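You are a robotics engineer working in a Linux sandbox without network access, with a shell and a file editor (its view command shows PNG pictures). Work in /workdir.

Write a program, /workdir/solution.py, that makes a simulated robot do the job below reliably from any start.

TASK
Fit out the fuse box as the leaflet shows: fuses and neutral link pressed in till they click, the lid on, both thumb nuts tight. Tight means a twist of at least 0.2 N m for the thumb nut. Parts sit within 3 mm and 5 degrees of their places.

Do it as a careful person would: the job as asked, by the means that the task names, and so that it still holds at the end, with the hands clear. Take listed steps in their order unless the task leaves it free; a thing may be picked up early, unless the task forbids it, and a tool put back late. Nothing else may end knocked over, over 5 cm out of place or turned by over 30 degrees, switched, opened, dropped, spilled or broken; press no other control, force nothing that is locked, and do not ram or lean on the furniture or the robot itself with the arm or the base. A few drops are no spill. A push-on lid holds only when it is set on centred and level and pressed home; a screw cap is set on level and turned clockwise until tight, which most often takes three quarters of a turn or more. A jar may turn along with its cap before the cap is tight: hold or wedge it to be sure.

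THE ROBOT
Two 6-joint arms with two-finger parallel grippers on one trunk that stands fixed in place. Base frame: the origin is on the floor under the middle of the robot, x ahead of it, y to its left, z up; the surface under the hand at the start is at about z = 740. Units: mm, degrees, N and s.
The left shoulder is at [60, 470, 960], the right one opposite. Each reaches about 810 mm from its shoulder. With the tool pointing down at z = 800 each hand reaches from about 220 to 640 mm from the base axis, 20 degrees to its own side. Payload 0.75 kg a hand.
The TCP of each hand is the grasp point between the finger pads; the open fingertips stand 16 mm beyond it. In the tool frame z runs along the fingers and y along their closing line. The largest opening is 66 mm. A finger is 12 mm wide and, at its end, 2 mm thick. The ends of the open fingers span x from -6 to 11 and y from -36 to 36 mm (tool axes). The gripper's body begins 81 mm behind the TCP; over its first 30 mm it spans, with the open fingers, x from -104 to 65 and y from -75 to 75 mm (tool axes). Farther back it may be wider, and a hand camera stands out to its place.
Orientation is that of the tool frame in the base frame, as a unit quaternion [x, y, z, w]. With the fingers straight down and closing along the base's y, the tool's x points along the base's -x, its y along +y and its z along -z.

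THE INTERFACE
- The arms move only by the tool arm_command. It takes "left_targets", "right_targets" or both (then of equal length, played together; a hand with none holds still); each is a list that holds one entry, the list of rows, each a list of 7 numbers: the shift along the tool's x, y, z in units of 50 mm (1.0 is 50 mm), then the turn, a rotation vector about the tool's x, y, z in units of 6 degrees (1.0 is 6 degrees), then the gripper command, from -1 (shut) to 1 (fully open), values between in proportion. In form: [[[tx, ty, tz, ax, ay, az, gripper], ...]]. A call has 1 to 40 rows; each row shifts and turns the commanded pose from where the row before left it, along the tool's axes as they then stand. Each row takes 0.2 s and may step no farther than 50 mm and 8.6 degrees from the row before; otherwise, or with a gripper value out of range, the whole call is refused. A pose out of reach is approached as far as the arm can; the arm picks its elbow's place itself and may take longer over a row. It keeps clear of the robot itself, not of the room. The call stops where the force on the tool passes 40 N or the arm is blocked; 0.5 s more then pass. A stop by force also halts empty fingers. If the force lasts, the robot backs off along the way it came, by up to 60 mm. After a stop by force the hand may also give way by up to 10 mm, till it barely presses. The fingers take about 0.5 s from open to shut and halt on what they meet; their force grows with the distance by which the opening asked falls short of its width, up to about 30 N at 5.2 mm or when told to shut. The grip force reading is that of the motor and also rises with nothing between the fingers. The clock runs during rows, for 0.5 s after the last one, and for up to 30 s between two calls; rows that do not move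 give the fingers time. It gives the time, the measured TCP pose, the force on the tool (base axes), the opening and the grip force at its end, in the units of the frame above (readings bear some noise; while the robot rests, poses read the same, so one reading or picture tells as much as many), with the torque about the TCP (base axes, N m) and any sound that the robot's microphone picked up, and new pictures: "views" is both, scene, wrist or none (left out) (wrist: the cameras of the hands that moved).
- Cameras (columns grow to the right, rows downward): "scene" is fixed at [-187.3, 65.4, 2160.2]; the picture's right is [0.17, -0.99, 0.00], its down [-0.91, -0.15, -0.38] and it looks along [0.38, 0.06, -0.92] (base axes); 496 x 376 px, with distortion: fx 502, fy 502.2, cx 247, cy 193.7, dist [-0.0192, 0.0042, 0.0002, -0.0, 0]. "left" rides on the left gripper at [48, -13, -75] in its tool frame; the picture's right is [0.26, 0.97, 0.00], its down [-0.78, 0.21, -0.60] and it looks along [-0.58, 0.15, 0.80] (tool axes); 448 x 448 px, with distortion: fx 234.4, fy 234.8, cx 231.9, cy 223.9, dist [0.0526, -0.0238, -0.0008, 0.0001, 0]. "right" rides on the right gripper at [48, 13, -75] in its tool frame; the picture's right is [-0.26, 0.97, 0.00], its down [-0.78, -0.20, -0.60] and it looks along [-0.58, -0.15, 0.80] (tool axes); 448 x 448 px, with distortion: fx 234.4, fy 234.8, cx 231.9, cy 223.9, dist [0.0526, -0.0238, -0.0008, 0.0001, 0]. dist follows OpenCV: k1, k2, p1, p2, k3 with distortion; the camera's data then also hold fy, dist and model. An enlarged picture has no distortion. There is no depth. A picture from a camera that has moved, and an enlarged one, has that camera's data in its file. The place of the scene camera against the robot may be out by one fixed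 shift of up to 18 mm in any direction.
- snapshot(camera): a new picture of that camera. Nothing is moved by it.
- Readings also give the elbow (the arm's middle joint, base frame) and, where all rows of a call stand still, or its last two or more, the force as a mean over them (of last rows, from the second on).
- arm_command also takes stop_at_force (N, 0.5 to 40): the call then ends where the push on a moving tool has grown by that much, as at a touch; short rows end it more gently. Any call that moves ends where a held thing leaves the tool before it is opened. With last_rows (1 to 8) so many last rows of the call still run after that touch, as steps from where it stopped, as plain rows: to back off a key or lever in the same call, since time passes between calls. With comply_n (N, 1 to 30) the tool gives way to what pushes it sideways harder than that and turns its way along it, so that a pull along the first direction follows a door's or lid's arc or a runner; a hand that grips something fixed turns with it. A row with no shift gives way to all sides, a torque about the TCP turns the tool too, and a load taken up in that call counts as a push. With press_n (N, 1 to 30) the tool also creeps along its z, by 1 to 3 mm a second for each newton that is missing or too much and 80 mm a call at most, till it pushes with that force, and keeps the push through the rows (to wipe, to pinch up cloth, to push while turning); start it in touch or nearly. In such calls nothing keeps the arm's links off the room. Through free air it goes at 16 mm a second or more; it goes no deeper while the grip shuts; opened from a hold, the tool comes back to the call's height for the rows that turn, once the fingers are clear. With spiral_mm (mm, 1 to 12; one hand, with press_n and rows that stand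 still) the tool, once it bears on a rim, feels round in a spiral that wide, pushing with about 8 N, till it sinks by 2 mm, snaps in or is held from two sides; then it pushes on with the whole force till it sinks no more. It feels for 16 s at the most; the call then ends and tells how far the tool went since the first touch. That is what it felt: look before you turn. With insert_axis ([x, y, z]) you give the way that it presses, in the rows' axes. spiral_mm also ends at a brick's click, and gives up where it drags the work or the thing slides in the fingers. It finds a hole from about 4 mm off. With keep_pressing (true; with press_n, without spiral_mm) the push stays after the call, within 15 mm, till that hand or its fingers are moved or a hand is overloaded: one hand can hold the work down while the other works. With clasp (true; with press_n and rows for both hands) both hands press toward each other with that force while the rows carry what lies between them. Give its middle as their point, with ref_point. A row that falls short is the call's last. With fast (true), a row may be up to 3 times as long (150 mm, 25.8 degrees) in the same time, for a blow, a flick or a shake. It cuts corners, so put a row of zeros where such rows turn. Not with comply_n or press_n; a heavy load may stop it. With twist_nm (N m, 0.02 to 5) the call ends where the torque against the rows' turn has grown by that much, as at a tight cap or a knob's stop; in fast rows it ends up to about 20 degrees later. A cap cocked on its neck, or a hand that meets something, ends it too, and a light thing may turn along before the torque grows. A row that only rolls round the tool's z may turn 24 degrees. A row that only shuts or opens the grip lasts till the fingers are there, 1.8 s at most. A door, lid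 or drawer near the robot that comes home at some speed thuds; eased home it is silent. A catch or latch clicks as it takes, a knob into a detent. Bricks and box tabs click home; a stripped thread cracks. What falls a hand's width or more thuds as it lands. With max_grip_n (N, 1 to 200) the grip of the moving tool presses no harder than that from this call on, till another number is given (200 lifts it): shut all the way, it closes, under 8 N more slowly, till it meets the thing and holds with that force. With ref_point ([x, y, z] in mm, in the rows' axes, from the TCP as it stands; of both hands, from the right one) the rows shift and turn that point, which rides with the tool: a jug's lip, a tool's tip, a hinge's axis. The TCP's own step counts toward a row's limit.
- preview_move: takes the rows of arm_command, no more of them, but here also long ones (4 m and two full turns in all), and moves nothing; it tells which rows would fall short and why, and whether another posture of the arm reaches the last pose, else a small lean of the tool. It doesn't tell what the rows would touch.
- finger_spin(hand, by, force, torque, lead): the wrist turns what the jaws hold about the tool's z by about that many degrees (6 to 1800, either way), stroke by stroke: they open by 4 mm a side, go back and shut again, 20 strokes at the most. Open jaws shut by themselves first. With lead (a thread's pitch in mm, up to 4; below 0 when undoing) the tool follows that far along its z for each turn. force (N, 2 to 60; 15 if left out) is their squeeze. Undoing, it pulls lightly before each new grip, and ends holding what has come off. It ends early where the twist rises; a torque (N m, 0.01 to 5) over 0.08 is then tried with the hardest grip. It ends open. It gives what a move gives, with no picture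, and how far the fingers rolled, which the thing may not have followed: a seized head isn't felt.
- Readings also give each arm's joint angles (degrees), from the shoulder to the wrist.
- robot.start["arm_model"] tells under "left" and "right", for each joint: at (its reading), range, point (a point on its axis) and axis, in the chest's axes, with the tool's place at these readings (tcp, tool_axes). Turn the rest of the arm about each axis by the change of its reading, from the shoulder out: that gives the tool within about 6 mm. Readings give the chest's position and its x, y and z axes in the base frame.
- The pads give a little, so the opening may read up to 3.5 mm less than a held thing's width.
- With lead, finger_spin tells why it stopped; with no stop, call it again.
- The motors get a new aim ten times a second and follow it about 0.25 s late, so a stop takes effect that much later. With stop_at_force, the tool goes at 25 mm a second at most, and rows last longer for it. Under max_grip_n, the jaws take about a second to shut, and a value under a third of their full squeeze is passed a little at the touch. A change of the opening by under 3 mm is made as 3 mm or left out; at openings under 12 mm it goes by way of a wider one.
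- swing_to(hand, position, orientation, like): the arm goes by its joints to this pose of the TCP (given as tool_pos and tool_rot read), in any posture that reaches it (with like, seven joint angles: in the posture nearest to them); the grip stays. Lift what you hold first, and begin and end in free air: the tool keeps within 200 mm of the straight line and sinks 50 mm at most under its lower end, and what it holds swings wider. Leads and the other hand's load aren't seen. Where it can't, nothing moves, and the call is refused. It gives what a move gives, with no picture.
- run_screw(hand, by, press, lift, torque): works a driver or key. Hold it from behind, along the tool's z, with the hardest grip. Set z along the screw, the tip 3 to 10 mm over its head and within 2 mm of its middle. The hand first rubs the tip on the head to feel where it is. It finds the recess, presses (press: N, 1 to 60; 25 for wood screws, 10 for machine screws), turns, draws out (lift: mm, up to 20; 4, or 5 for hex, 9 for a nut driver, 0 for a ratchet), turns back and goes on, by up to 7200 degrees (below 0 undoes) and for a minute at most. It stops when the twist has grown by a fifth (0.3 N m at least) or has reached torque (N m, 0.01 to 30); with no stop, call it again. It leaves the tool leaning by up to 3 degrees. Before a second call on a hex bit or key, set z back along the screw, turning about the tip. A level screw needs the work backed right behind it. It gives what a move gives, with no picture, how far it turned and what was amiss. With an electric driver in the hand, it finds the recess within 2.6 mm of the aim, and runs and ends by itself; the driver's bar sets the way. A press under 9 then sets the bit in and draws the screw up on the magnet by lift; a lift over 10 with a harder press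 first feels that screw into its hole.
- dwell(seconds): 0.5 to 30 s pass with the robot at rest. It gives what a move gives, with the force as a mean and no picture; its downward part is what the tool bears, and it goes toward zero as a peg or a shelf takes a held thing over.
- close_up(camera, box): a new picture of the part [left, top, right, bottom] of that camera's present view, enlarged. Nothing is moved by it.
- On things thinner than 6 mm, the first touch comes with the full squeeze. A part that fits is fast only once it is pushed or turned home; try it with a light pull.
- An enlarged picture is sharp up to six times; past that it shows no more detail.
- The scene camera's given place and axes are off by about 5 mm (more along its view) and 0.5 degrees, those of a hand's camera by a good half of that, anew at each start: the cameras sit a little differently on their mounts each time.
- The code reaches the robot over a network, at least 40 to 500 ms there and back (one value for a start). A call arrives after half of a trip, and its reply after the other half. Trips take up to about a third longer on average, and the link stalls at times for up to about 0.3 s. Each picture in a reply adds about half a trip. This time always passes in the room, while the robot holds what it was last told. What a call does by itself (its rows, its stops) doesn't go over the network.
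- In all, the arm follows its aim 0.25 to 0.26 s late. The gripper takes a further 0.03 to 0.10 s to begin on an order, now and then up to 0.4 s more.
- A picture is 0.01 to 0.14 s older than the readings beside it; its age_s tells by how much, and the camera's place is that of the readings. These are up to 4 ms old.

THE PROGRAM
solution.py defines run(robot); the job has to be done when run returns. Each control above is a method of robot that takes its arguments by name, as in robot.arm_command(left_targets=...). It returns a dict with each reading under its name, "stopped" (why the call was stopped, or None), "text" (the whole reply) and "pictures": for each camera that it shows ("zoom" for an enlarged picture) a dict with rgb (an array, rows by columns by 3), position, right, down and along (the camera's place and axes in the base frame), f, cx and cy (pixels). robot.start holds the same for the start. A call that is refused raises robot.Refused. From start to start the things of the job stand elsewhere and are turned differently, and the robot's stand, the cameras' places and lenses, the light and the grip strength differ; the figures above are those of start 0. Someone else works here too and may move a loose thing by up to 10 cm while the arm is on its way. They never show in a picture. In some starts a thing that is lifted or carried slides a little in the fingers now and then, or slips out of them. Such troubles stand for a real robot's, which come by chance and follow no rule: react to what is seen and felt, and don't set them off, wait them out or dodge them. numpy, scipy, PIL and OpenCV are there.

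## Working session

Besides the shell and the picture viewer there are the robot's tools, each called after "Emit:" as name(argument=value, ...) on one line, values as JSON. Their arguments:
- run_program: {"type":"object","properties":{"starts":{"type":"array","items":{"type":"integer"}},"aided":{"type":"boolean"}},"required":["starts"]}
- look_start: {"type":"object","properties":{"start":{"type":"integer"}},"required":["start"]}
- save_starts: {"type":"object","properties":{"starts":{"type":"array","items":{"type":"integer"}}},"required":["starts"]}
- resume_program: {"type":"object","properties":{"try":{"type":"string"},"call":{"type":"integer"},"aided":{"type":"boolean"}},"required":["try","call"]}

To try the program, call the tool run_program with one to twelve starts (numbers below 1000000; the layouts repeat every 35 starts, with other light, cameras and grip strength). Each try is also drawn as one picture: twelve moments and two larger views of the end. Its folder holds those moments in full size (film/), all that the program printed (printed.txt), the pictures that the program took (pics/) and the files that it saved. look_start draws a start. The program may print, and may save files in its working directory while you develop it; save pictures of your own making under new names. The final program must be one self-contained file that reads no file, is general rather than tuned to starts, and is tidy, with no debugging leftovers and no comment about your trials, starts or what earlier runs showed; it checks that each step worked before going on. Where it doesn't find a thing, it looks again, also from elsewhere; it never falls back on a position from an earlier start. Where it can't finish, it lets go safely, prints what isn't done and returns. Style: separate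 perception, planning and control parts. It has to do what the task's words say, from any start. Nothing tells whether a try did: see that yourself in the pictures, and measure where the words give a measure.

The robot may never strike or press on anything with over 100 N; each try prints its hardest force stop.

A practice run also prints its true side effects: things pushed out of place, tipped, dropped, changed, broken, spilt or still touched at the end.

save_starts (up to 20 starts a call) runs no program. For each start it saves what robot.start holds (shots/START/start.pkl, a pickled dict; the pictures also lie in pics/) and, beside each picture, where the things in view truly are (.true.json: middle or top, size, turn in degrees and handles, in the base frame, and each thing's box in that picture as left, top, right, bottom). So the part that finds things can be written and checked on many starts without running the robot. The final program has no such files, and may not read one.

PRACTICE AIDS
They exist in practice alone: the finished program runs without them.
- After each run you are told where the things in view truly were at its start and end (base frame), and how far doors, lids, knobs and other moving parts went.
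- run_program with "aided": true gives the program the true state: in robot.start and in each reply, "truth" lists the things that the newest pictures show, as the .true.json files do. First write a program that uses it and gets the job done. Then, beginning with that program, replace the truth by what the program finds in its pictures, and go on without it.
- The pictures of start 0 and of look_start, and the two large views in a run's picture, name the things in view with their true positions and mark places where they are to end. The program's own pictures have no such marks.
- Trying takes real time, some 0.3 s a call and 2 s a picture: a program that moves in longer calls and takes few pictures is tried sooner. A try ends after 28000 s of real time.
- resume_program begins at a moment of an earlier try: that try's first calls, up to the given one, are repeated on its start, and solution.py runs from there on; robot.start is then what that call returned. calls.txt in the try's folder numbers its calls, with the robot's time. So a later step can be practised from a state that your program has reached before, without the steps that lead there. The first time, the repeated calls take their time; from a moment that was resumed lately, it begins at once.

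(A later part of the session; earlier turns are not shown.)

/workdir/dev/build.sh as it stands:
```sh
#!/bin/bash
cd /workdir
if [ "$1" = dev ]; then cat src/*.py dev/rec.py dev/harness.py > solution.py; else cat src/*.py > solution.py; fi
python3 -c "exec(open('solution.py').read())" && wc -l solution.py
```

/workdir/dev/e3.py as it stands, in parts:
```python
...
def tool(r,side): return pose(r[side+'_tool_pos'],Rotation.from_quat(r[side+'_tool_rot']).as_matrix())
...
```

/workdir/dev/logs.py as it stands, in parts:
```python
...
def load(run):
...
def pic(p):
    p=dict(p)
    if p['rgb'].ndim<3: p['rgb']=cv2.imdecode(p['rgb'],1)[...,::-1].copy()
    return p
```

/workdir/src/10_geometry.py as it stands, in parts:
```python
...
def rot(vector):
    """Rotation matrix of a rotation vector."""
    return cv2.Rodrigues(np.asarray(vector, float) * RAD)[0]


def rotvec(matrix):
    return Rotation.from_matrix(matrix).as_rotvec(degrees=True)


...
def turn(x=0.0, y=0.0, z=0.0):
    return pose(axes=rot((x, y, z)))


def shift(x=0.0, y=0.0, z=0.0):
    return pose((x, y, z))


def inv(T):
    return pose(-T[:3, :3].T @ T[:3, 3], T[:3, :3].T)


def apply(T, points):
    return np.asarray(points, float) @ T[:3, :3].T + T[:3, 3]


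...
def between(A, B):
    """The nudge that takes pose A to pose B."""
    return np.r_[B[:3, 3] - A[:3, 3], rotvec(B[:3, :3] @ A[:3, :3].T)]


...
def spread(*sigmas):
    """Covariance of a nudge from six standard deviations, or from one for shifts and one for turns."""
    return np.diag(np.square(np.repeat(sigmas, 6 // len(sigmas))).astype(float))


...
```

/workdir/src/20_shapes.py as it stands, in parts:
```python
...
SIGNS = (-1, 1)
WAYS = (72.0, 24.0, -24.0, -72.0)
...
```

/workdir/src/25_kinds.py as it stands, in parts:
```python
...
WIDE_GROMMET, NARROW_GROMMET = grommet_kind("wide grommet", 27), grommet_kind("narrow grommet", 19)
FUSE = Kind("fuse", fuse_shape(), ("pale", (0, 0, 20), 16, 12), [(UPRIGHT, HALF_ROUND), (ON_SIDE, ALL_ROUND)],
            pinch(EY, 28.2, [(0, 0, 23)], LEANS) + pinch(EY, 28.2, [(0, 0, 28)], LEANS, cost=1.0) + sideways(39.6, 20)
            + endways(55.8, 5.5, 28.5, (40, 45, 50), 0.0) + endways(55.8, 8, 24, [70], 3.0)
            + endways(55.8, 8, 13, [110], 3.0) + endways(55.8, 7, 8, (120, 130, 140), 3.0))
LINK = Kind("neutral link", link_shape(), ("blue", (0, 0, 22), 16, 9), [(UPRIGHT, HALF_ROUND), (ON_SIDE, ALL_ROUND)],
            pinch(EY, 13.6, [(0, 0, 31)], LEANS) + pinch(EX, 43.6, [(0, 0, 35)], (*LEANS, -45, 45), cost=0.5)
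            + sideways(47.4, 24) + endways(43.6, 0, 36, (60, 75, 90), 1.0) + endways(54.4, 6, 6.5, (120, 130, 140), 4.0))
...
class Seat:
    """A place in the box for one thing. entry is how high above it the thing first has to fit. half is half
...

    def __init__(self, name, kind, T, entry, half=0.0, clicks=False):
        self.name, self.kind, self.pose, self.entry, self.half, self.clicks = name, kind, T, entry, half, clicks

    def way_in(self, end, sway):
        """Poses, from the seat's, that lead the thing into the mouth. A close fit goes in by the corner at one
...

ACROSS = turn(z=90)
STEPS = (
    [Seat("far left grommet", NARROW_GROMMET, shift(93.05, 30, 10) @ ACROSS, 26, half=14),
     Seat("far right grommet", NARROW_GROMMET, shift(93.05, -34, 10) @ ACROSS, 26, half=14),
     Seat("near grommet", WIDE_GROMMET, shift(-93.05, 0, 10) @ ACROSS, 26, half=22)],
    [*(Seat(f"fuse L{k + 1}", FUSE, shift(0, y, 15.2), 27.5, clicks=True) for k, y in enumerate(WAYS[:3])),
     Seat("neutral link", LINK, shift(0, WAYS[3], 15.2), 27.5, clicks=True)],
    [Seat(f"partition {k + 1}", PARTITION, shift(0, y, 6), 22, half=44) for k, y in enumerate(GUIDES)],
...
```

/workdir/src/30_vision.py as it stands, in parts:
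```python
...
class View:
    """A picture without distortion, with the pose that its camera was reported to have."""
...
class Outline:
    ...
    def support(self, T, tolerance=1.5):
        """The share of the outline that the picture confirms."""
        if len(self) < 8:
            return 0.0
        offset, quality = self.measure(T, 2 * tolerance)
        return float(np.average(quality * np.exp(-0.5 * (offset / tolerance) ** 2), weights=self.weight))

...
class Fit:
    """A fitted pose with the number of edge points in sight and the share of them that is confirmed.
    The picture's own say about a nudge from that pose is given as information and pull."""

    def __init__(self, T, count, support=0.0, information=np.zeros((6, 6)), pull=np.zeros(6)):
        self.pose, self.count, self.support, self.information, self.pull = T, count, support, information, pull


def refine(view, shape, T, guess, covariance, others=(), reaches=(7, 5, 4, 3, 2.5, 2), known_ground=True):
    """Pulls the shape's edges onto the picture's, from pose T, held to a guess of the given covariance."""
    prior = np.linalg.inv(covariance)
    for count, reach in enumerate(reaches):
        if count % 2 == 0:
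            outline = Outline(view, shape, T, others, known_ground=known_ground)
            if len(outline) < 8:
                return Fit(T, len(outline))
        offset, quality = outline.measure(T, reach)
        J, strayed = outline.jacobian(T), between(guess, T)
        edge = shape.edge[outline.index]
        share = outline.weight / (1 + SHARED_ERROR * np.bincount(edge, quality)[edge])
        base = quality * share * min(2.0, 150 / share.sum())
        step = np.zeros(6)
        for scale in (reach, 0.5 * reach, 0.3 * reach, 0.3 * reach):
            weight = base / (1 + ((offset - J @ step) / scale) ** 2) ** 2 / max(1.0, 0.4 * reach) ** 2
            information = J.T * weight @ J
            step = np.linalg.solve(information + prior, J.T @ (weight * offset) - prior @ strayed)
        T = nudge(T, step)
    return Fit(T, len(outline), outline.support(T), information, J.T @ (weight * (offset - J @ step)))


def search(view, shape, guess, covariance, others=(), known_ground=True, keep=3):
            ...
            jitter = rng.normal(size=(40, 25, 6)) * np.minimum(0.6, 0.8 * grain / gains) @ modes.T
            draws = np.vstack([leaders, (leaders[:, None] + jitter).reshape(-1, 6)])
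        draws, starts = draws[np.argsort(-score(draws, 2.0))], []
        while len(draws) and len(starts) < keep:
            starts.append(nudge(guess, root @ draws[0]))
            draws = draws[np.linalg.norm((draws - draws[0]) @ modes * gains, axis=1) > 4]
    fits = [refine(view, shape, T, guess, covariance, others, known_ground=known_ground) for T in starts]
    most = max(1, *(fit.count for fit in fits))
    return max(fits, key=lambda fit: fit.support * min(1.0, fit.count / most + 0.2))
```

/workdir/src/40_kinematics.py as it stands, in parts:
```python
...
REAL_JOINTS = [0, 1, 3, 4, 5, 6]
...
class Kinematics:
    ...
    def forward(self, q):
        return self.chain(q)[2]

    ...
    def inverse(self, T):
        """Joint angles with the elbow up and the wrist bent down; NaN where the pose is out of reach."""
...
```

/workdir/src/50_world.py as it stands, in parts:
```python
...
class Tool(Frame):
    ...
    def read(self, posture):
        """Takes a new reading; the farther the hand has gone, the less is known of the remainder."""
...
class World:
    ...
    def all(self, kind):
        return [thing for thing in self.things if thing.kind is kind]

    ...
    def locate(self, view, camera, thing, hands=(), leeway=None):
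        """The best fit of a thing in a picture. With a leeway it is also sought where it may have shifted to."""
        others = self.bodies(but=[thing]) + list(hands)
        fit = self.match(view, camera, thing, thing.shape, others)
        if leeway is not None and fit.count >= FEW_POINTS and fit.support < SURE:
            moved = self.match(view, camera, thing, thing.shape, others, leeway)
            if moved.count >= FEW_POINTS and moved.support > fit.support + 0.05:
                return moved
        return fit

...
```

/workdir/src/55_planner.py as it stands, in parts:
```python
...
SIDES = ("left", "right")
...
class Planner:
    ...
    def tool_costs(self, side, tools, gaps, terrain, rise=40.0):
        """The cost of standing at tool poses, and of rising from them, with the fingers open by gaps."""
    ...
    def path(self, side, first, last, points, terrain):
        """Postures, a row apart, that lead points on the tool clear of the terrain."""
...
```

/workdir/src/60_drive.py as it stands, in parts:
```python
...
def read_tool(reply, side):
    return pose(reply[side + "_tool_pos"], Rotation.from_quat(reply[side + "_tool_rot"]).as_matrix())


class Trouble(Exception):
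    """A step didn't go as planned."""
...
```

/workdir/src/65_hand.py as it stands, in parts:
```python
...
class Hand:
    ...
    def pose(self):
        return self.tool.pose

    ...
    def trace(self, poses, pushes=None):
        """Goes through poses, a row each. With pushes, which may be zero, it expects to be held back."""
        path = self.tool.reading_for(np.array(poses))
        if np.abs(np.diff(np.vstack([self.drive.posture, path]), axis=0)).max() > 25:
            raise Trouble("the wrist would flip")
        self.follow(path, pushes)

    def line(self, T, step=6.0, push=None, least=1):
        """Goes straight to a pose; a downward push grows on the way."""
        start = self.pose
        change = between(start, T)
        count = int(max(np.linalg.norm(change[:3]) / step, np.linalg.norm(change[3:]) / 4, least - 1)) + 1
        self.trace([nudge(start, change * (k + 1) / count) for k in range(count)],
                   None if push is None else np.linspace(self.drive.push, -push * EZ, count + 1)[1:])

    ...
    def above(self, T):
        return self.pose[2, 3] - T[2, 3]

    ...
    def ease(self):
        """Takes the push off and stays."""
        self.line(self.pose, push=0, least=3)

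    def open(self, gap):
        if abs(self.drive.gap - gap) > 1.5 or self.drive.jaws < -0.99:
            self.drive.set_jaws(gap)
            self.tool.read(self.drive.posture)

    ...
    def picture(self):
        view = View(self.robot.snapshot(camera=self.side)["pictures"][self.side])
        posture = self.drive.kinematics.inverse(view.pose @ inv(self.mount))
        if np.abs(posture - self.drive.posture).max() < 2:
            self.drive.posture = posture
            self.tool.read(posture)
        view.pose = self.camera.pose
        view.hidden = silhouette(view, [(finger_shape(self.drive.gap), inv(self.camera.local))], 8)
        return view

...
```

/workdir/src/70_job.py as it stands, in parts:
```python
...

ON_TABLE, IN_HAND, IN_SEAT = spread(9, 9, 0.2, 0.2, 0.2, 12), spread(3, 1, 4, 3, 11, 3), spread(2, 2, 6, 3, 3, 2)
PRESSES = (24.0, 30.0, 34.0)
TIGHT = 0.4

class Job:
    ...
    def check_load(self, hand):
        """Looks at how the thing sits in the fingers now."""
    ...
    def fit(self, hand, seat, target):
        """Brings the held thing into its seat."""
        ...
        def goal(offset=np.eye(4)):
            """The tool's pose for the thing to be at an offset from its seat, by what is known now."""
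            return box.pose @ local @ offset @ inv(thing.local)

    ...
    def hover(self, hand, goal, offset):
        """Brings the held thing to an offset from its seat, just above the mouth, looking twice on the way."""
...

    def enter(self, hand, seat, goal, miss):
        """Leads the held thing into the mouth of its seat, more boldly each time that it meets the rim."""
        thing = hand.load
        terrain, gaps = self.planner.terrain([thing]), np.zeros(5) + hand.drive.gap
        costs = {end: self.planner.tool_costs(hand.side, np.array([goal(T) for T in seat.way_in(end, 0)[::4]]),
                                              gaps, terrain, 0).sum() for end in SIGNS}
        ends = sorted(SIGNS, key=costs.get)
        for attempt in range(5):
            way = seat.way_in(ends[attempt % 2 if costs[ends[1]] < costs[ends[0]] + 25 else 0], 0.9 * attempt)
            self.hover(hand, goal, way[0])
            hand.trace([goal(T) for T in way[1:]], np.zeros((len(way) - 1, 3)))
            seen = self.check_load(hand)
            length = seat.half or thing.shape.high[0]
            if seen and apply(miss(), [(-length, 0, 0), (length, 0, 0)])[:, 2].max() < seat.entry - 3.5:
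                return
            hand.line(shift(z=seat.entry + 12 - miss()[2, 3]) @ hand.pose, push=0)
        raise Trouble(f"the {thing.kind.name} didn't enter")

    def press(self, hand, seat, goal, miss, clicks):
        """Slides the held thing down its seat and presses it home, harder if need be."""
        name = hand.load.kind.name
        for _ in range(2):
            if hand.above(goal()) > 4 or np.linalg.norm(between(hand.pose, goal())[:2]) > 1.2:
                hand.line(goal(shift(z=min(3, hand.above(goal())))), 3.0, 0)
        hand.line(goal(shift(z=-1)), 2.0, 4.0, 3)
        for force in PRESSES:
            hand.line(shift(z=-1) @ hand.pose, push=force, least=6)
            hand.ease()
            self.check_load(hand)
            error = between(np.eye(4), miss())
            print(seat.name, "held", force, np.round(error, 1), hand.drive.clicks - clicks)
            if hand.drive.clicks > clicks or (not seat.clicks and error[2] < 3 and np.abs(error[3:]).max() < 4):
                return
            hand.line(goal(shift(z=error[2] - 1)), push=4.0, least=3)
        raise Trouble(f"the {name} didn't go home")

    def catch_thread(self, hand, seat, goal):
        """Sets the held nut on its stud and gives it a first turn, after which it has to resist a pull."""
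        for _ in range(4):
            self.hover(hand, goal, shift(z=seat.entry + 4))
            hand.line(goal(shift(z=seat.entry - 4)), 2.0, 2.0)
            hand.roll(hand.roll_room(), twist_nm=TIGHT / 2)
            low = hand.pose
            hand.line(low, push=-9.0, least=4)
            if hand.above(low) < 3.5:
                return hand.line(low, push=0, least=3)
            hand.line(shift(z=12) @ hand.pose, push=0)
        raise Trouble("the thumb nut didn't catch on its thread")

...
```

View /workdir/tmp/a.png

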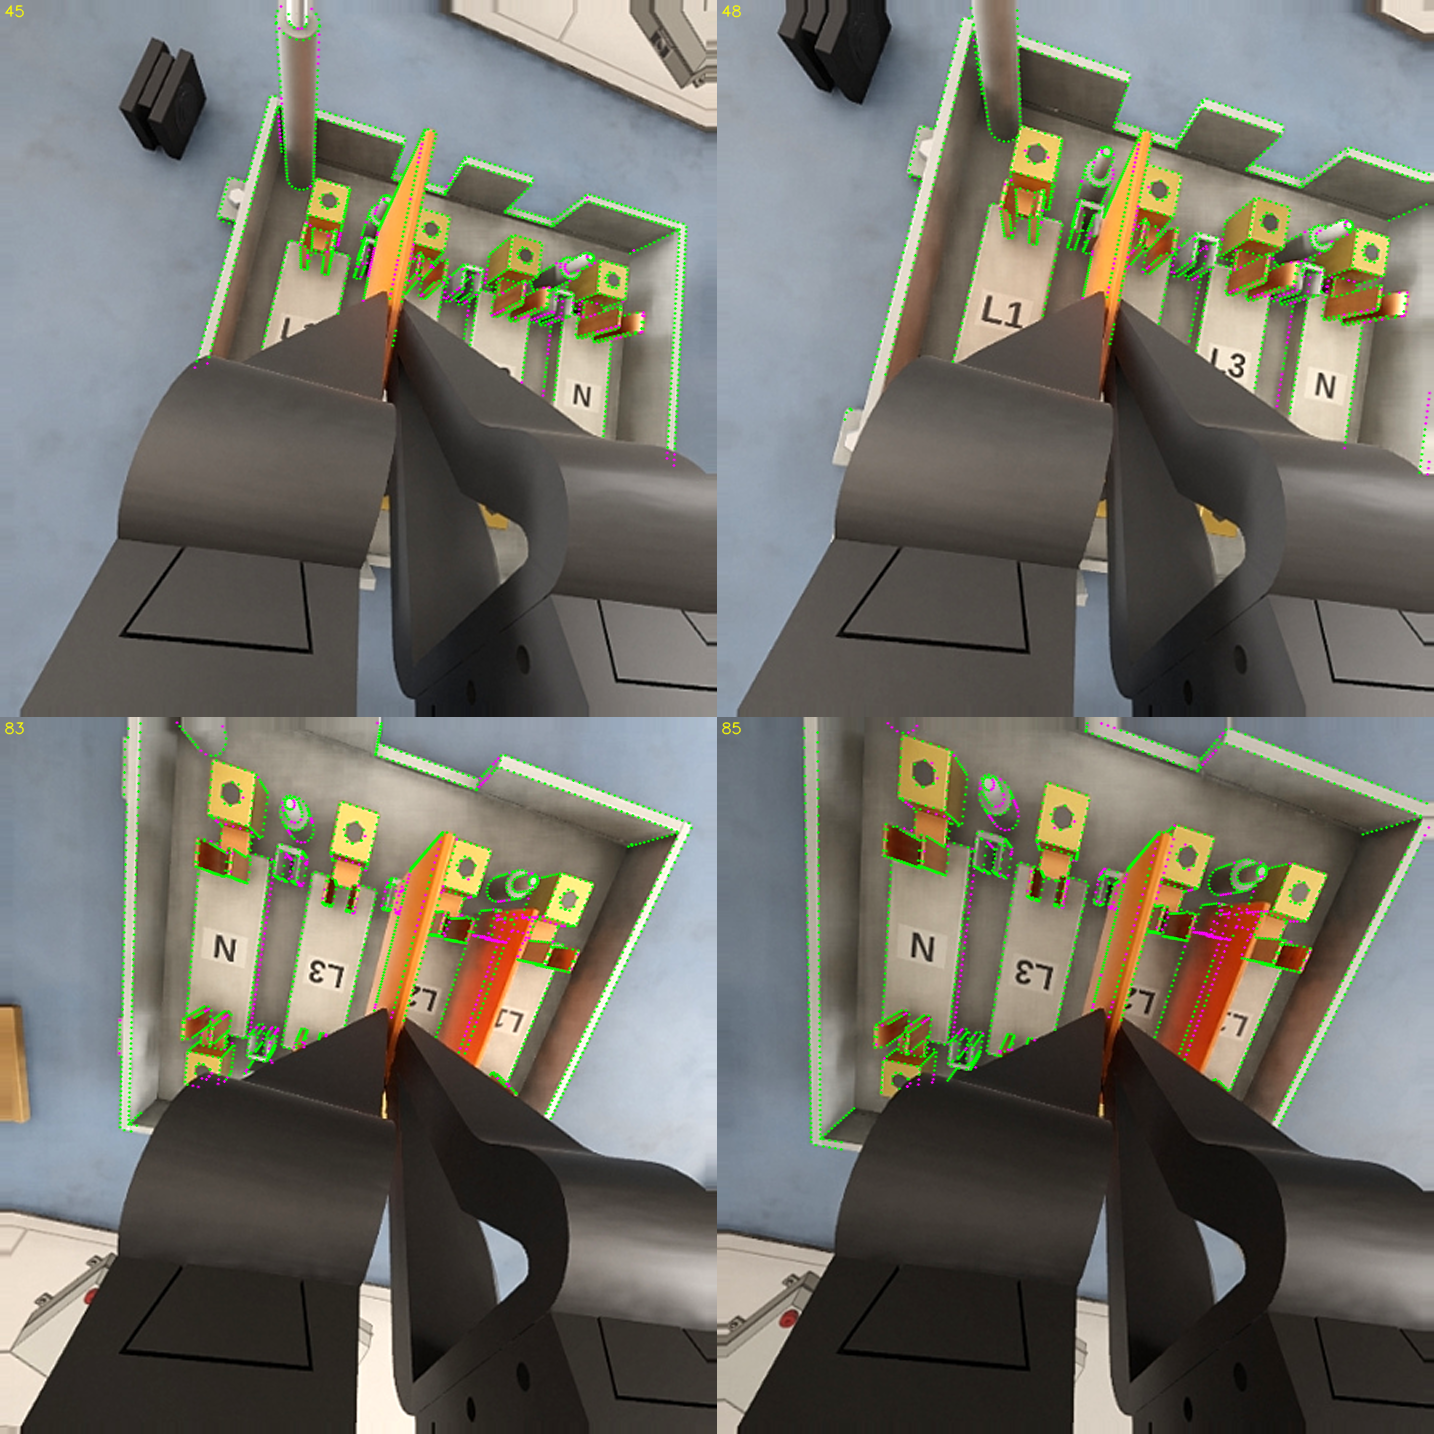

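```bash
cd /workdir/dev; cat logs.py rec.py | head -70; cat > sysid0.py <<'EOF'
"""extracts joint command histories and readings from logs -> tmp/hist.pkl"""
from core import *
import glob, pickle
out=[]
for run in sorted(os.path.basename(p) for p in glob.glob('/workdir/runs/01[1-9]_start*')+glob.glob('/workdir/runs/0[2-9]*_start*')):
    if run[:3] in('012','014','015','016'): continue
    try: L=load(run)
    except Exception as e: print(run,e); continue
    start=L[0][3]
    if 'arm_model' not in start: continue
    for side in SIDES:
        K=Kinematics(start,side); mount=inv(read_tool(start,side))@View(pic(start['pictures'][side])).pose
        cmd=None; ev=[]; clock=0
        for n,name,kw,r in L[1:]:
            if name.startswith('note'): continue
            if name=='swing_to' and kw['hand']==side and isinstance(r,dict):
                cmd=pose(kw['position'],Rotation.from_quat(kw['orientation']).as_matrix())
                ev.append(dict(n=n,kind='sync',cmd=K.inverse(cmd),q=K.inverse(read_tool(r,side)),t=r['clock']))
            elif name=='arm_command' and side+'_targets' in kw:
                if cmd is None or r['stopped']: cmd=None; ev.append(dict(n=n,kind='lost')); continue
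                qs=[]
                for row in kw[side+'_targets'][0]:
                    cmd=cmd@pose(np.array(row[:3])*50,rot(np.array(row[3:6])*6)); qs.append(K.inverse(cmd))
                ev.append(dict(n=n,kind='move',cmds=np.array(qs),q=K.inverse(read_tool(r,side)),t=r['clock'],F=np.array(r[side+'_force']),gap=r[side+'_finger_gap'],jaw=row[6]))
            elif name=='snapshot' and kw['camera']==side:
                P=r['pictures'][side]; T=pose(P['position'],Rotation.from_matrix(np.c_[P['right'],P['down'],P['along']]).as_matrix())
                ev.append(dict(n=n,kind='pic',q=K.inverse(T@inv(mount)),t=r.get('clock')))
            elif isinstance(r,dict) and side+'_tool_pos' in r:
                ev.append(dict(n=n,kind='read',q=K.inverse(read_tool(r,side)),t=r['clock']))
        out.append(dict(run=run,side=side,start={k:v for k,v in start.items() if k in('arm_model','chest position')},ev=ev))
pickle.dump(out,open('/workdir/tmp/hist.pkl','wb'))
print(len(out),sum(len(o['ev']) for o in out))
o=[o for o in out if o['run']=='017_start2' and o['side']=='left'][0]
np.set_printoptions(precision=2,suppress=True,linewidth=200)
c=None
for e in o['ev']:
    if 41<=e['n']<=57:
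        if e['kind']=='move': c=e['cmds'][-1]
        print(e['n'],e['kind'],e.get('t'),'q',e['q'],'cmd-q',c-e['q'] if c is not None else '', len(e.get('cmds',[])))
EOF
python3 sysid0.py
```

```text
import pickle, cv2, glob, numpy as np
def load(run):
    if not run.startswith('/'):
        run = (glob.glob(f'/workdir/runs/{run}') or sorted(glob.glob(f'/workdir/runs/{run}*')))[-1]
    out=[]
    with open(run+'/log.pkl','rb') as f:
        while True:
            try: out.append(pickle.load(f))
            except EOFError: break
    return out
def pic(p):
    p=dict(p)
    if p['rgb'].ndim<3: p['rgb']=cv2.imdecode(p['rgb'],1)[...,::-1].copy()
    return p

# ---------------------------------------------------------------- development recorder
import pickle as _pickle
class _Rec:
    def __init__(self, robot):
        self._r = robot
        self.start = robot.start
        self.Refused = robot.Refused
        self._f = open('log.pkl', 'wb')
        self.n = 0
        self._dump('start', {}, robot.start)
    def _dump(self, name, kw, rep):
        out = dict(rep); self.clock = rep.get('clock', getattr(self, '__dict__').get('clock', 0))
        if rep.get('pictures'):
            import cv2
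            out['pictures'] = {k: {a: (cv2.imencode('.jpg', b[..., ::-1], [1, 97, cv2.IMWRITE_JPEG_SAMPLING_FACTOR, cv2.IMWRITE_JPEG_SAMPLING_FACTOR_444])[1] if a == 'rgb' else b) for a, b in v.items()} for k, v in rep['pictures'].items()}
        _pickle.dump((self.n, name, kw, out), self._f); self._f.flush()
    def note(self, tag, **kw):
        _pickle.dump((self.n, 'note:' + tag, kw, {}), self._f); self._f.flush()
    def __getattr__(self, name):
        fn = getattr(self._r, name)
        def call(**kw):
            self.n += 1
            rep = fn(**kw)
            self._dump(name, kw, rep)
            return rep
        return call
24 2845
41 move 119.1 q [  55.8    57.57   47.63  -41.2    62.12 -108.64] cmd-q [ 0.   -1.53 -0.39  0.09 -0.   -0.3 ] 6
42 move 122.6 q [ 45.99  14.06 129.08 -87.5   33.86 -57.41] cmd-q [ 0.15 -0.62 -0.56 -0.15  0.08  0.15] 13
43 pic None q [ 46.21  14.16 128.92 -86.95  33.8  -57.82] cmd-q [-0.06 -0.72 -0.41 -0.7   0.15  0.56] 0
44 move 125.8 q [ 46.62  17.28 129.35 -92.91  34.5  -50.64] cmd-q [ 0.21 -0.95 -0.57 -0.03  0.39  0.09] 6
45 pic None q [ 46.89  17.4  129.12 -92.27  34.6  -51.  ] cmd-q [-0.07 -1.07 -0.34 -0.67  0.29  0.45] 0
46 move 128.3 q [ 46.84  17.2  129.18 -92.92  34.79 -50.2 ] cmd-q [ 0.02 -0.76 -0.47 -0.16  0.18 -0.11] 3
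47 move 133.1 q [ 45.14  20.64 126.28 -86.78  30.57 -56.81] cmd-q [-0.4  -1.11  0.03 -0.67  0.13  0.28] 20
48 pic None q [ 45.34  20.73 126.06 -86.17  30.61 -57.36] cmd-q [-0.61 -1.2   0.24 -1.28  0.09  0.83] 0
49 move 135.9 q [ 45.08  21.2  126.35 -88.89  30.68 -54.77] cmd-q [-0.22 -0.89 -0.19  0.53  0.3  -0.69] 5
50 move 137.5 q [ 45.06  21.16 126.36 -88.8   30.62 -54.62] cmd-q [-0.2  -0.85 -0.2   0.44  0.36 -0.84] 4
51 move 139.5 q [ 45.33  22.06 126.28 -89.68  31.03 -53.74] cmd-q [-0.47 -0.68  0.14  0.15 -0.28 -0.18] 6
52 move 141.9 q [ 45.37  22.21 126.23 -90.09  31.05 -53.52] cmd-q [ 0.04  1.31  1.05  1.2  -1.08  0.08] 8
53 move 143.7 q [ 45.38  22.22 126.1  -90.12  30.88 -53.47] cmd-q [ 0.07 -0.87 -0.35 -0.02  0.37 -0.11] 5
54 pic None q [ 45.63  22.28 125.85 -89.31  30.99 -54.07] cmd-q [-0.18 -0.93 -0.1  -0.84  0.26  0.49] 0
55 move 145.9 q [ 45.45  22.26 126.09 -89.87  31.09 -53.69] cmd-q [-0.01 -0.91 -0.34 -0.27  0.16  0.11] 2
56 move 147.9 q [ 45.42  17.21 125.68 -80.66  31.54 -64.2 ] cmd-q [ 0.12 -0.88 -0.42  0.81  0.31 -0.99] 6
57 pic None q [ 45.6   17.34 125.41 -79.9   31.6  -64.9 ] cmd-q [-0.06 -1.02 -0.15  0.04  0.24 -0.29] 0
```

```bash
cd /workdir/dev; cat > sysid1.py <<'EOF'
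from core import *
import pickle
np.set_printoptions(precision=2,suppress=True,linewidth=200)
H=pickle.load(open('/workdir/tmp/hist.pkl','rb'))
for o in H:
    K=Kinematics(o['start'],o['side']); D=[]
    for a,b in zip(o['ev'],o['ev'][1:]):
        if b['kind']=='pic' and a['kind']=='move' and b['n']==a['n']+1:
            T=inv(K.forward(a['q']))@K.forward(b['q']); D.append(np.r_[T[:3,3],rotvec(T[:3,:3])])
    if len(D)>3: D=np.array(D); print(o['run'],o['side'][0],len(D),'mean',np.nanmean(D,0),'std',np.nanstd(D,0))
L=load('017_start2'); s=L[0][3]
P=s['pictures']['left']; print({k:v for k,v in P.items() if k!='rgb'}, s['left_tool_pos'], s['left_tool_rot'])
for n,name,kw,r in L:
    if n in(42,43) and not name.startswith('note'):
        print({k:v for k,v in r.items() if k in('left_tool_pos','left_tool_rot','left_joint angles')}, {k:v for k,v in r.get('pictures',{}).get('left',{}).items() if k!='rgb'})
EOF
python3 sysid1.py
```

```text
011_start0 l 13 mean [ 0.44  0.6  -0.13 -0.03 -0.09 -0.01] std [0.71 0.3  0.14 0.08 0.05 0.05]
011_start1 l 8 mean [-1.11 -0.11  0.1   0.04 -0.08  0.01] std [0.59 0.97 0.15 0.07 0.06 0.03]
011_start2 l 23 mean [-0.4   0.71 -0.23 -0.03 -0.12  0.01] std [0.41 0.75 0.18 0.06 0.12 0.06]
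011_start2 r 8 mean [ 0.18  0.13 -0.19  0.09 -0.1   0.06] std [0.4  0.5  0.21 0.06 0.09 0.05]
011_start8 l 8 mean [-0.64  1.39 -0.02 -0.03 -0.03 -0.  ] std [0.48 0.49 0.24 0.06 0.06 0.05]
011_start8 r 8 mean [ 0.47  0.73  0.22 -0.03 -0.02 -0.06] std [0.94 0.53 0.5  0.07 0.09 0.05]
013_start0 l 25 mean [-0.17  0.75 -0.05  0.05 -0.06 -0.  ] std [0.58 0.4  0.15 0.11 0.09 0.05]
013_start1 l 25 mean [-0.88 -0.08  0.07  0.01 -0.06  0.03] std [0.71 0.69 0.19 0.06 0.05 0.04]
013_start1 r 26 mean [-0.96 -0.23  0.23  0.04 -0.07 -0.  ] std [0.61 0.62 0.28 0.05 0.06 0.04]
013_start2 l 26 mean [-0.21  1.32 -0.18 -0.02 -0.17  0.02] std [0.34 0.58 0.22 0.08 0.06 0.04]
013_start2 r 8 mean [ 0.05  0.16 -0.13  0.05 -0.08  0.01] std [0.28 0.48 0.29 0.05 0.1  0.04]
013_start8 l 19 mean [-0.34  0.88 -0.02  0.01 -0.02 -0.02] std [0.6  0.83 0.18 0.1  0.06 0.03]
013_start8 r 8 mean [ 0.61  0.86 -0.16 -0.06 -0.   -0.01] std [0.75 0.48 0.21 0.08 0.05 0.05]
017_start0 l 33 mean [ 0.21  0.77 -0.13  0.   -0.05 -0.01] std [0.74 0.48 0.24 0.08 0.06 0.05]
017_start1 r 7 mean [-0.84 -0.08  0.12  0.03 -0.07 -0.01] std [0.6  0.55 0.28 0.05 0.06 0.04]
017_start2 l 56 mean [-0.26  1.14 -0.2   0.   -0.13  0.03] std [0.36 0.69 0.14 0.07 0.1  0.06]
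017_start2 r 8 mean [ 0.12  0.16 -0.07  0.1  -0.09  0.03] std [0.29 0.48 0.28 0.08 0.06 0.05]
017_start8 l 5 mean [-0.5   1.33 -0.03 -0.01 -0.07  0.02] std [0.66 0.77 0.24 0.05 0.07 0.04]
{'position': array([ 328.4,  167.5, 1087.3]), 'right': array([-0.25,  0.97,  0.01]), 'down': array([0.78, 0.2 , 0.59]), 'along': array([ 0.57,  0.16, -0.81]), 'f': 234.4, 'cx': 231.9, 'cy': 223.9, 'fy': 234.8, 'dist': array([ 0.05, -0.02, -0.  ,  0.  ,  0.  ]), 'model': 'radial', 'age_s': 0.028} [375.6, 181.6, 1013.4] [0.002, 1.0, 0.005, -0.006]
{'left_tool_pos': [422.5, 254.9, 860.7], 'left_tool_rot': [0.916, 0.005, 0.4, -0.021], 'left_joint angles': [46.0, 14.1, 0.0, 129.1, -87.7, 33.8, -57.3]} {}
{} {'position': array([400.4, 263.4, 945.7]), 'right': array([ 0.2 , -0.97,  0.15]), 'down': array([-0.96, -0.22, -0.17]), 'along': array([ 0.2 , -0.11, -0.97]), 'f': 234.4, 'cx': 231.9, 'cy': 223.9, 'fy': 234.8, 'dist': array([ 0.05, -0.02, -0.  ,  0.  ,  0.  ]), 'model': 'radial', 'age_s': 0.024}
```

```bash
cd /workdir/dev; cat > sysid1.py <<'EOF'
from core import *
import pickle
np.set_printoptions(precision=2,suppress=True,linewidth=200)
H=pickle.load(open('/workdir/tmp/hist.pkl','rb'))
for o in H:
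    K=Kinematics(o['start'],o['side']); A=[];y=[]
    for a,b in zip(o['ev'],o['ev'][1:]):
        if b['kind']=='pic' and a['kind']=='move' and b['n']==a['n']+1 and np.isfinite(a['q']+b['q']).all():
            Ta,Tb=K.forward(a['q']),K.forward(b['q'])
            A.append(np.c_[np.eye(3),Ta[:3,:3]]); y.append(Tb[:3,3]-Ta[:3,3])
    if len(y)>6:
        A=np.vstack(A); y=np.concatenate(y); x=np.linalg.solve(A.T@A+0.01*np.eye(6),A.T@y)
        print(o['run'],o['side'][0],len(y)//3,'base',x[:3],'tool',x[3:],'resid',(y-A@x).reshape(-1,3).std(0))
# tool_pos vs joint angles
for run in('017_start2','017_start0','013_start1'):
    L=load(run); s=L[0][3]
    for side in SIDES:
        K=Kinematics(s,side); D=[]
        for n,name,kw,r in L:
            if isinstance(r,dict) and side+'_tool_pos' in r:
                D.append(between(K.forward(np.array(r[side+'_joint angles'])[REAL_JOINTS]),read_tool(r,side)))
        print(run,side,np.mean(D,0),np.std(D,0),s['chest position'])
EOF
python3 sysid1.py
```

```text
011_start0 l 13 base [ 0.3  -0.72 -0.97] tool [ 0.15  0.79 -1.08] resid [0.16 0.2  0.15]
011_start1 l 8 base [-1.09  0.26 -1.93] tool [-1.02 -0.18 -1.82] resid [0.09 0.08 0.06]
011_start2 l 23 base [ 0.15 -0.77 -1.44] tool [ 0.19  0.78 -1.53] resid [0.19 0.17 0.18]
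011_start2 r 8 base [-0.01 -0.79 -0.16] tool [ 0.02  0.62 -0.19] resid [0.19 0.14 0.12]
011_start8 l 8 base [ 0.21 -0.9  -0.33] tool [-0.02  1.31 -0.37] resid [0.08 0.13 0.2 ]
011_start8 r 8 base [ 0.27 -0.92 -0.83] tool [ 0.04  0.73 -0.46] resid [0.17 0.28 0.58]
013_start0 l 25 base [ 0.22 -0.7  -1.11] tool [ 0.24  0.74 -1.15] resid [0.29 0.19 0.13]
013_start1 l 25 base [-1.01  0.25 -1.12] tool [-0.98 -0.23 -1.09] resid [0.14 0.14 0.15]
013_start1 r 26 base [-0.82  0.35 -0.06] tool [-0.93 -0.25  0.04] resid [0.16 0.18 0.12]
013_start2 l 26 base [ 0.27 -0.72 -1.05] tool [ 0.02  0.85 -1.19] resid [0.17 0.17 0.21]
013_start2 r 8 base [ 0.15 -0.69 -0.04] tool [ 0.02  0.6  -0.14] resid [0.16 0.17 0.16]
013_start8 l 19 base [ 0.27 -1.13 -1.4 ] tool [ 0.15  1.25 -1.41] resid [0.13 0.22 0.18]
013_start8 r 8 base [ 0.28 -1.05 -0.19] tool [-0.08  0.8  -0.14] resid [0.13 0.22 0.18]
017_start0 l 33 base [ 0.27 -0.77 -0.98] tool [ 0.21  0.83 -1.08] resid [0.14 0.19 0.19]
017_start1 r 7 base [-0.76  0.4   0.05] tool [-0.94 -0.25 -0.03] resid [0.11 0.15 0.12]
017_start2 l 56 base [ 0.25 -0.72 -1.1 ] tool [ 0.02  0.79 -1.22] resid [0.15 0.17 0.13]
017_start2 r 8 base [ 0.3  -0.68 -0.38] tool [ 0.01  0.64 -0.41] resid [0.07 0.13 0.18]
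017_start2 left [-0.27  0.04  0.22 -0.    0.    0.03] [0.26 0.37 0.3  0.07 0.07 0.06] [-0.0, 0.1, 960.0]
017_start2 right [-0.24  0.19  0.08 -0.03 -0.   -0.03] [0.2  0.36 0.25 0.06 0.04 0.05] [-0.0, 0.1, 960.0]
017_start0 left [-0.42 -0.03  0.25  0.01 -0.01  0.04] [0.25 0.31 0.33 0.07 0.07 0.05] [0.2, 0.2, 960.0]
017_start0 right [-0.34  0.01  0.44 -0.06 -0.07 -0.1 ] [0.12 0.16 0.13 0.04 0.04 0.04] [0.2, 0.2, 960.0]
013_start1 left [-0.13 -0.09  0.17  0.   -0.02  0.04] [0.23 0.37 0.3  0.08 0.06 0.05] [-0.0, -0.0, 959.9]
013_start1 right [-0.12  0.11  0.25  0.   -0.01 -0.04] [0.27 0.34 0.3  0.07 0.06 0.07] [-0.0, -0.0, 959.9]
```

```bash
cd /workdir; cat > dev/ed.py <<'EOF'
def sub(path, old, new):
    path='/workdir/'+path; s=open(path).read(); assert s.count(old)==1, (path, s.count(old), old); open(path,'w').write(s.replace(old,new))
def span(path, a, b, new):
    path='/workdir/'+path; s=open(path).read(); i=s.index(a); j=s.index(b,i) if b else len(s); open(path,'w').write(s[:i]+new+s[j:])
EOF
cd dev; python3 - <<'EOF'
from ed import *
sub('src/65_hand.py','''        posture = self.drive.kinematics.inverse(view.pose @ inv(self.mount))
        if np.abs(posture - self.drive.posture).max() < 2:
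            self.drive.posture = posture
            self.tool.read(posture)
''','')
sub('src/30_vision.py','''    The picture's own say about a nudge from that pose is given as information and pull."""

    def __init__(self, T, count, support=0.0, information=np.zeros((6, 6)), pull=np.zeros(6)):
        self.pose, self.count, self.support, self.information, self.pull = T, count, support, information, pull
''','''    The picture's own say about a nudge from that pose is given as information and pull. Its merit is
    its support, less something for having strayed from the guess."""

    def __init__(self, T, count, support=0.0, information=np.zeros((6, 6)), pull=np.zeros(6), strayed=0.0):
        self.pose, self.count, self.support, self.information, self.pull = T, count, support, information, pull
        self.merit = support - min(0.008 * strayed, 0.12)
''')
sub('src/30_vision.py','''    return Fit(T, len(outline), outline.support(T), information, J.T @ (weight * (offset - J @ step)))''',
'''    return Fit(T, len(outline), outline.support(T), information, J.T @ (weight * (offset - J @ step)),
               (strayed + step) @ prior @ (strayed + step))''')
sub('src/30_vision.py','key=lambda fit: fit.support * min(1.0, fit.count / most + 0.2))','key=lambda fit: fit.merit - fit.support * max(0.0, 0.8 - fit.count / most))')
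sub('src/50_world.py','moved.support > fit.support + 0.05','moved.merit > fit.merit + 0.06')
sub('src/70_job.py','spread(3, 1, 4, 3, 11, 3)','spread(3, 0.4, 4, 1, 11, 0.8)')
sub('src/70_job.py','PRESSES = (24.0, 30.0, 34.0)\n','')
span('src/70_job.py','    def enter(','    def catch_thread(','''    def enter(self, hand, seat, goal, miss):
        """Leads the held thing into the mouth of its seat, more boldly each time that it meets the rim."""
        thing = hand.load
        terrain, costs = self.planner.terrain([thing]), {}
        for end in SIGNS:
            tools = np.array([goal(T) for T in seat.way_in(end, 0)[::4]])
            costs[end] = self.planner.tool_costs(hand.side, tools, np.full(len(tools), hand.drive.gap), terrain, 0).mean()
        ends = sorted(SIGNS, key=costs.get)
        for attempt in range(5):
            way = seat.way_in(ends[attempt % 2 if costs[ends[1]] < costs[ends[0]] + 5 else 0], 0.9 * attempt)
            self.hover(hand, goal, way[0])
            hand.trace([goal(T) for T in way[1:]], np.zeros((len(way) - 1, 3)))
            if self.check_load(hand) and seat.receives(miss(), way[-1]):
                return
            hand.line(shift(z=max(seat.entry + 12 - miss()[2, 3], 8)) @ hand.pose, push=0)
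        raise Trouble(f"the {thing.kind.name} didn't enter")

    def press(self, hand, seat, goal, miss, clicks):
        """Slides the held thing down its seat and presses it home, harder if need be."""
        for _ in range(2):
            if hand.above(goal()) > 4 or np.linalg.norm(between(hand.pose, goal())[:2]) > 1.2:
                hand.line(goal(shift(z=min(3, hand.above(goal())))), 3.0, 0)
        hand.line(goal(shift(z=-1)), 2.0, 4.0, 3)
        for force in seat.presses:
            hand.line(hand.pose, push=force, least=6)
            hand.ease()
            self.check_load(hand)
            print(seat.name, "held", force, np.round(between(np.eye(4), miss()), 1), hand.drive.clicks - clicks)
            if hand.drive.clicks > clicks if seat.clicks else seat.holds(miss(), 2.2, 3.5):
                return
            hand.line(goal(shift(z=miss()[2, 3] - 1)), push=4.0, least=3)
        raise Trouble(f"the {hand.load.kind.name} didn't go home")

''')
sub('src/25_kinds.py','''    def __init__(self, name, kind, T, entry, half=0.0, clicks=False):
        self.name, self.kind, self.pose, self.entry, self.half, self.clicks = name, kind, T, entry, half, clicks
''','''    def __init__(self, name, kind, T, entry, presses=(12, 24, 29), half=0.0, clicks=False):
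        self.name, self.kind, self.pose, self.entry, self.presses = name, kind, T, entry, presses
        self.half, self.clicks = half, clicks

    def receives(self, T, aim):
        """Whether a thing at a pose from the seat's is inside the mouth with both ends, as it was aimed to be."""
        reach = self.half or min(self.kind.shape.high[0], 48)
        ends = np.array([(-reach, 0, 0), (reach, 0, 0)])
        offsets = apply(T, ends) - ends
        return np.abs(offsets[:, :2]).max() < 3.2 and offsets[:, 2].max() < max(aim[2, 3] + 4, self.entry - 9)

    @staticmethod
    def holds(T, distance, degrees):
        """Whether a thing at a pose from the seat's is at home."""
        miss = between(np.eye(4), T)
        return np.linalg.norm(miss[:3]) < distance and np.linalg.norm(miss[3:]) < degrees
''')
sub('src/25_kinds.py','''    [Seat("far left grommet", NARROW_GROMMET, shift(93.05, 30, 10) @ ACROSS, 26, half=14),
     Seat("far right grommet", NARROW_GROMMET, shift(93.05, -34, 10) @ ACROSS, 26, half=14),
     Seat("near grommet", WIDE_GROMMET, shift(-93.05, 0, 10) @ ACROSS, 26, half=22)],
    [*(Seat(f"fuse L{k + 1}", FUSE, shift(0, y, 15.2), 27.5, clicks=True) for k, y in enumerate(WAYS[:3])),
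     Seat("neutral link", LINK, shift(0, WAYS[3], 15.2), 27.5, clicks=True)],''','''    [Seat("far left grommet", NARROW_GROMMET, shift(93.05, 30, 10) @ ACROSS, 26, FIRMLY, half=14),
     Seat("far right grommet", NARROW_GROMMET, shift(93.05, -34, 10) @ ACROSS, 26, FIRMLY, half=14),
     Seat("near grommet", WIDE_GROMMET, shift(-93.05, 0, 10) @ ACROSS, 26, FIRMLY, half=22)],
    [*(Seat(f"fuse L{k + 1}", FUSE, shift(0, y, 15.2), 27.5, FIRMLY, clicks=True) for k, y in enumerate(WAYS[:3])),
     Seat("neutral link", LINK, shift(0, WAYS[3], 15.2), 27.5, FIRMLY, clicks=True)],''')
sub('src/25_kinds.py','ACROSS = turn(z=90)','ACROSS, FIRMLY = turn(z=90), (25, 29, 32)')
EOF
cd ..; grep -n "def way_in" -A14 src/25_kinds.py; sed -n '/FIT/,$p' runs/013_start1/dev.txt | grep -A22 "FIT left fuse L1" | cut -c1-170
```

```text
127:    def way_in(self, end, sway):
128-        """Poses, from the seat's, that lead the thing into the mouth. A close fit goes in by the corner at one
129-        end, which is then drawn up against its side of the mouth. A loose one sways on its way down."""
130-        if not self.half:
131-            phases, heights = np.linspace(0, 4 * np.pi, 17), np.linspace(5, -9, 17)
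132-            return [shift(end * sway * np.sin(phase), 0.5 * sway * np.sin(phase / 2), self.entry + height)
133-                    for phase, height in zip(phases, heights)][::1 if sway else 4]
134-        slant, beyond = np.degrees(np.arcsin(self.DIP / 2 / self.half)), 2 + 0.5 * sway
135-        keys = ((0, -3, 5, 1), (4, -3, 1.5 - self.DIP, 1), (8, beyond, 1 - self.DIP, 1), (10, beyond, 1 - self.DIP, 1),
136-                (14, beyond, -3 - self.DIP, 0.5), (18, 0, -7 - self.DIP, 0))
137-        rows, *columns = np.transpose(keys)
138-        return [shift(end * (self.half + x), 0, self.entry + z) @ turn(y=end * slant * share) @ shift(-end * self.half)
139-                for x, z, share in np.transpose([np.interp(np.arange(19), rows, column) for column in columns])]
140-
141-
  74   250s FIT left fuse L1 lean 10 q [35.7 42.6 78.   6.1 69.4 33.8] offsets [ 1.1 -0.3 -0.   0.1 -1.4 -0.4]
  75   256s     l rows 17 at [430.4 166.7 841.6] miss [ 0.6 -0.1 -1.2  0.1  0.1  0.1] F [ 6.9 -5.1 -3.2] gap 27.4  
  76   257s       see  fuse box#2         sup 0.66 n 798 d [ 0.7 -1.   1.1 -0.3  0.1 -0. ]
  76   258s       see  fuse#9             sup 0.72 n 413 d [ 1.2  1.   0.   0.7 -2.5  0.1]
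  77   261s     l rows  3 at [430.  166.1 828.4] miss [-0.2  0.6  0.7 -0.1  0.1 -0.2] F [ 0.5  1.1 -1.4] gap 27.4  
  78   262s       see  fuse box#2         sup 0.65 n 758 d [-0.1  0.   0.3  0.   0.1 -0. ]
  78   263s       see  fuse#9             sup 0.71 n 419 d [ 0.2  0.3 -0.2  0.3 -0.3  0. ]
  78   263s   enter left
  79   270s     l rows 18 at [431.1 165.1 812.5] miss [ 0.8 -0.3 -1.7 -0.3 -0.1  0. ] F [-2.4  2.  -3.3] gap 27.4 push [0. 0. 0.] 
  80   275s     l rows  8 at [431.4 165.9 794.6] miss [ 1.1  0.5  0.4 -0.2 -0.6 -0.1] F [ 6.4 -5.  25.9] gap 27.4 push [ -0.  -0. -26.] ['heard: snap']
  81   277s     l rows  3 at [431.3 165.5 794.4] miss [-0.1 -0.4 -0.3 -0.1 -0.1  0. ] F [-0.9  0.7 -3.1] gap 27.4 push [0. 0. 0.] 
  82   279s       see  fuse box#2         sup 0.64 n 696 d [ 0.2 -0.3  0.4 -0.2  0.1  0. ]
  82   279s       see  fuse#9             sup 0.77 n 408 d [-0.6  0.1  1.4  0.5  0.3 -0. ]
  82   279s   release left
  83   282s   withdraw left
  84   284s     l rows  4 at [431.9 164.7 827.1] miss [ 0.7 -0.8  2.6 -0.4 -0.5 -0.2] F [ 1.8 -2.4 -0.7] gap 35.4  
  85   285s       see  fuse box#2         sup 0.66 n 880 d [-0.1  0.   0.2  0.1  0.1 -0. ]
  85   286s       see  fuse#9             sup 0.85 n 408 d [-0.8  0.5  0.6  0.9  0.8  0.2]
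  86   288s TAKE right fuse#11 [ 340.5 -432.8  754.5] width 39.6 lean 0 q [   9.5   16.   135.1    0.4   26.1 -116.7]
  86   288s   park left
  87   295s     l rows 25 at [ 218.8  756.9 1096.7] miss [-1.6 -2.8 -3.9 -0.2  0.2  0.1] F [-1.  -1.1 -2.3] gap 35.4  
  89   302s     r rows 17 at [ 344.8 -427.3  850.7] miss [ 3.3  0.4  0.2  0.1 -0.1 -0.3] F [3.2 1.1 0.9] gap 54.0  
  90   302s       see  fuse#11            sup 0.72 n 503 d [-2.3  0.6 -0.4 -0.1 -0.1 -1.2]
```

```bash
cd /workdir/dev; python3 - <<'EOF'
from ed import *
sub('src/70_job.py','''            if hand.drive.clicks > clicks if seat.clicks else seat.holds(miss(), 2.2, 3.5):
                return
''','''            if hand.drive.clicks > clicks if seat.clicks else seat.holds(miss(), 1.0 if force == seat.presses[-1] else 0.65):
                return
''')
sub('src/25_kinds.py','''    def holds(T, distance, degrees):
        """Whether a thing at a pose from the seat's is at home."""
        miss = between(np.eye(4), T)
        return np.linalg.norm(miss[:3]) < distance and np.linalg.norm(miss[3:]) < degrees
''','''    def holds(T, share=1.0):
        """Whether a thing at a pose from the seat's is within a share of the tolerance."""
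        miss = between(np.eye(4), T)
        return np.linalg.norm(miss[:3]) < 3 * share and np.linalg.norm(miss[3:]) < 5 * share
''')
EOF
cd ..; echo '{"only": {"0":["fuse L2","partition 3"],"1":["link","green"],"2":["partition 1", "partition 2","yellow"],"8":["lid","far thumb"]}}' > dev/cfg.json; dev/build.sh dev
```

```text
2184 solution.py
```

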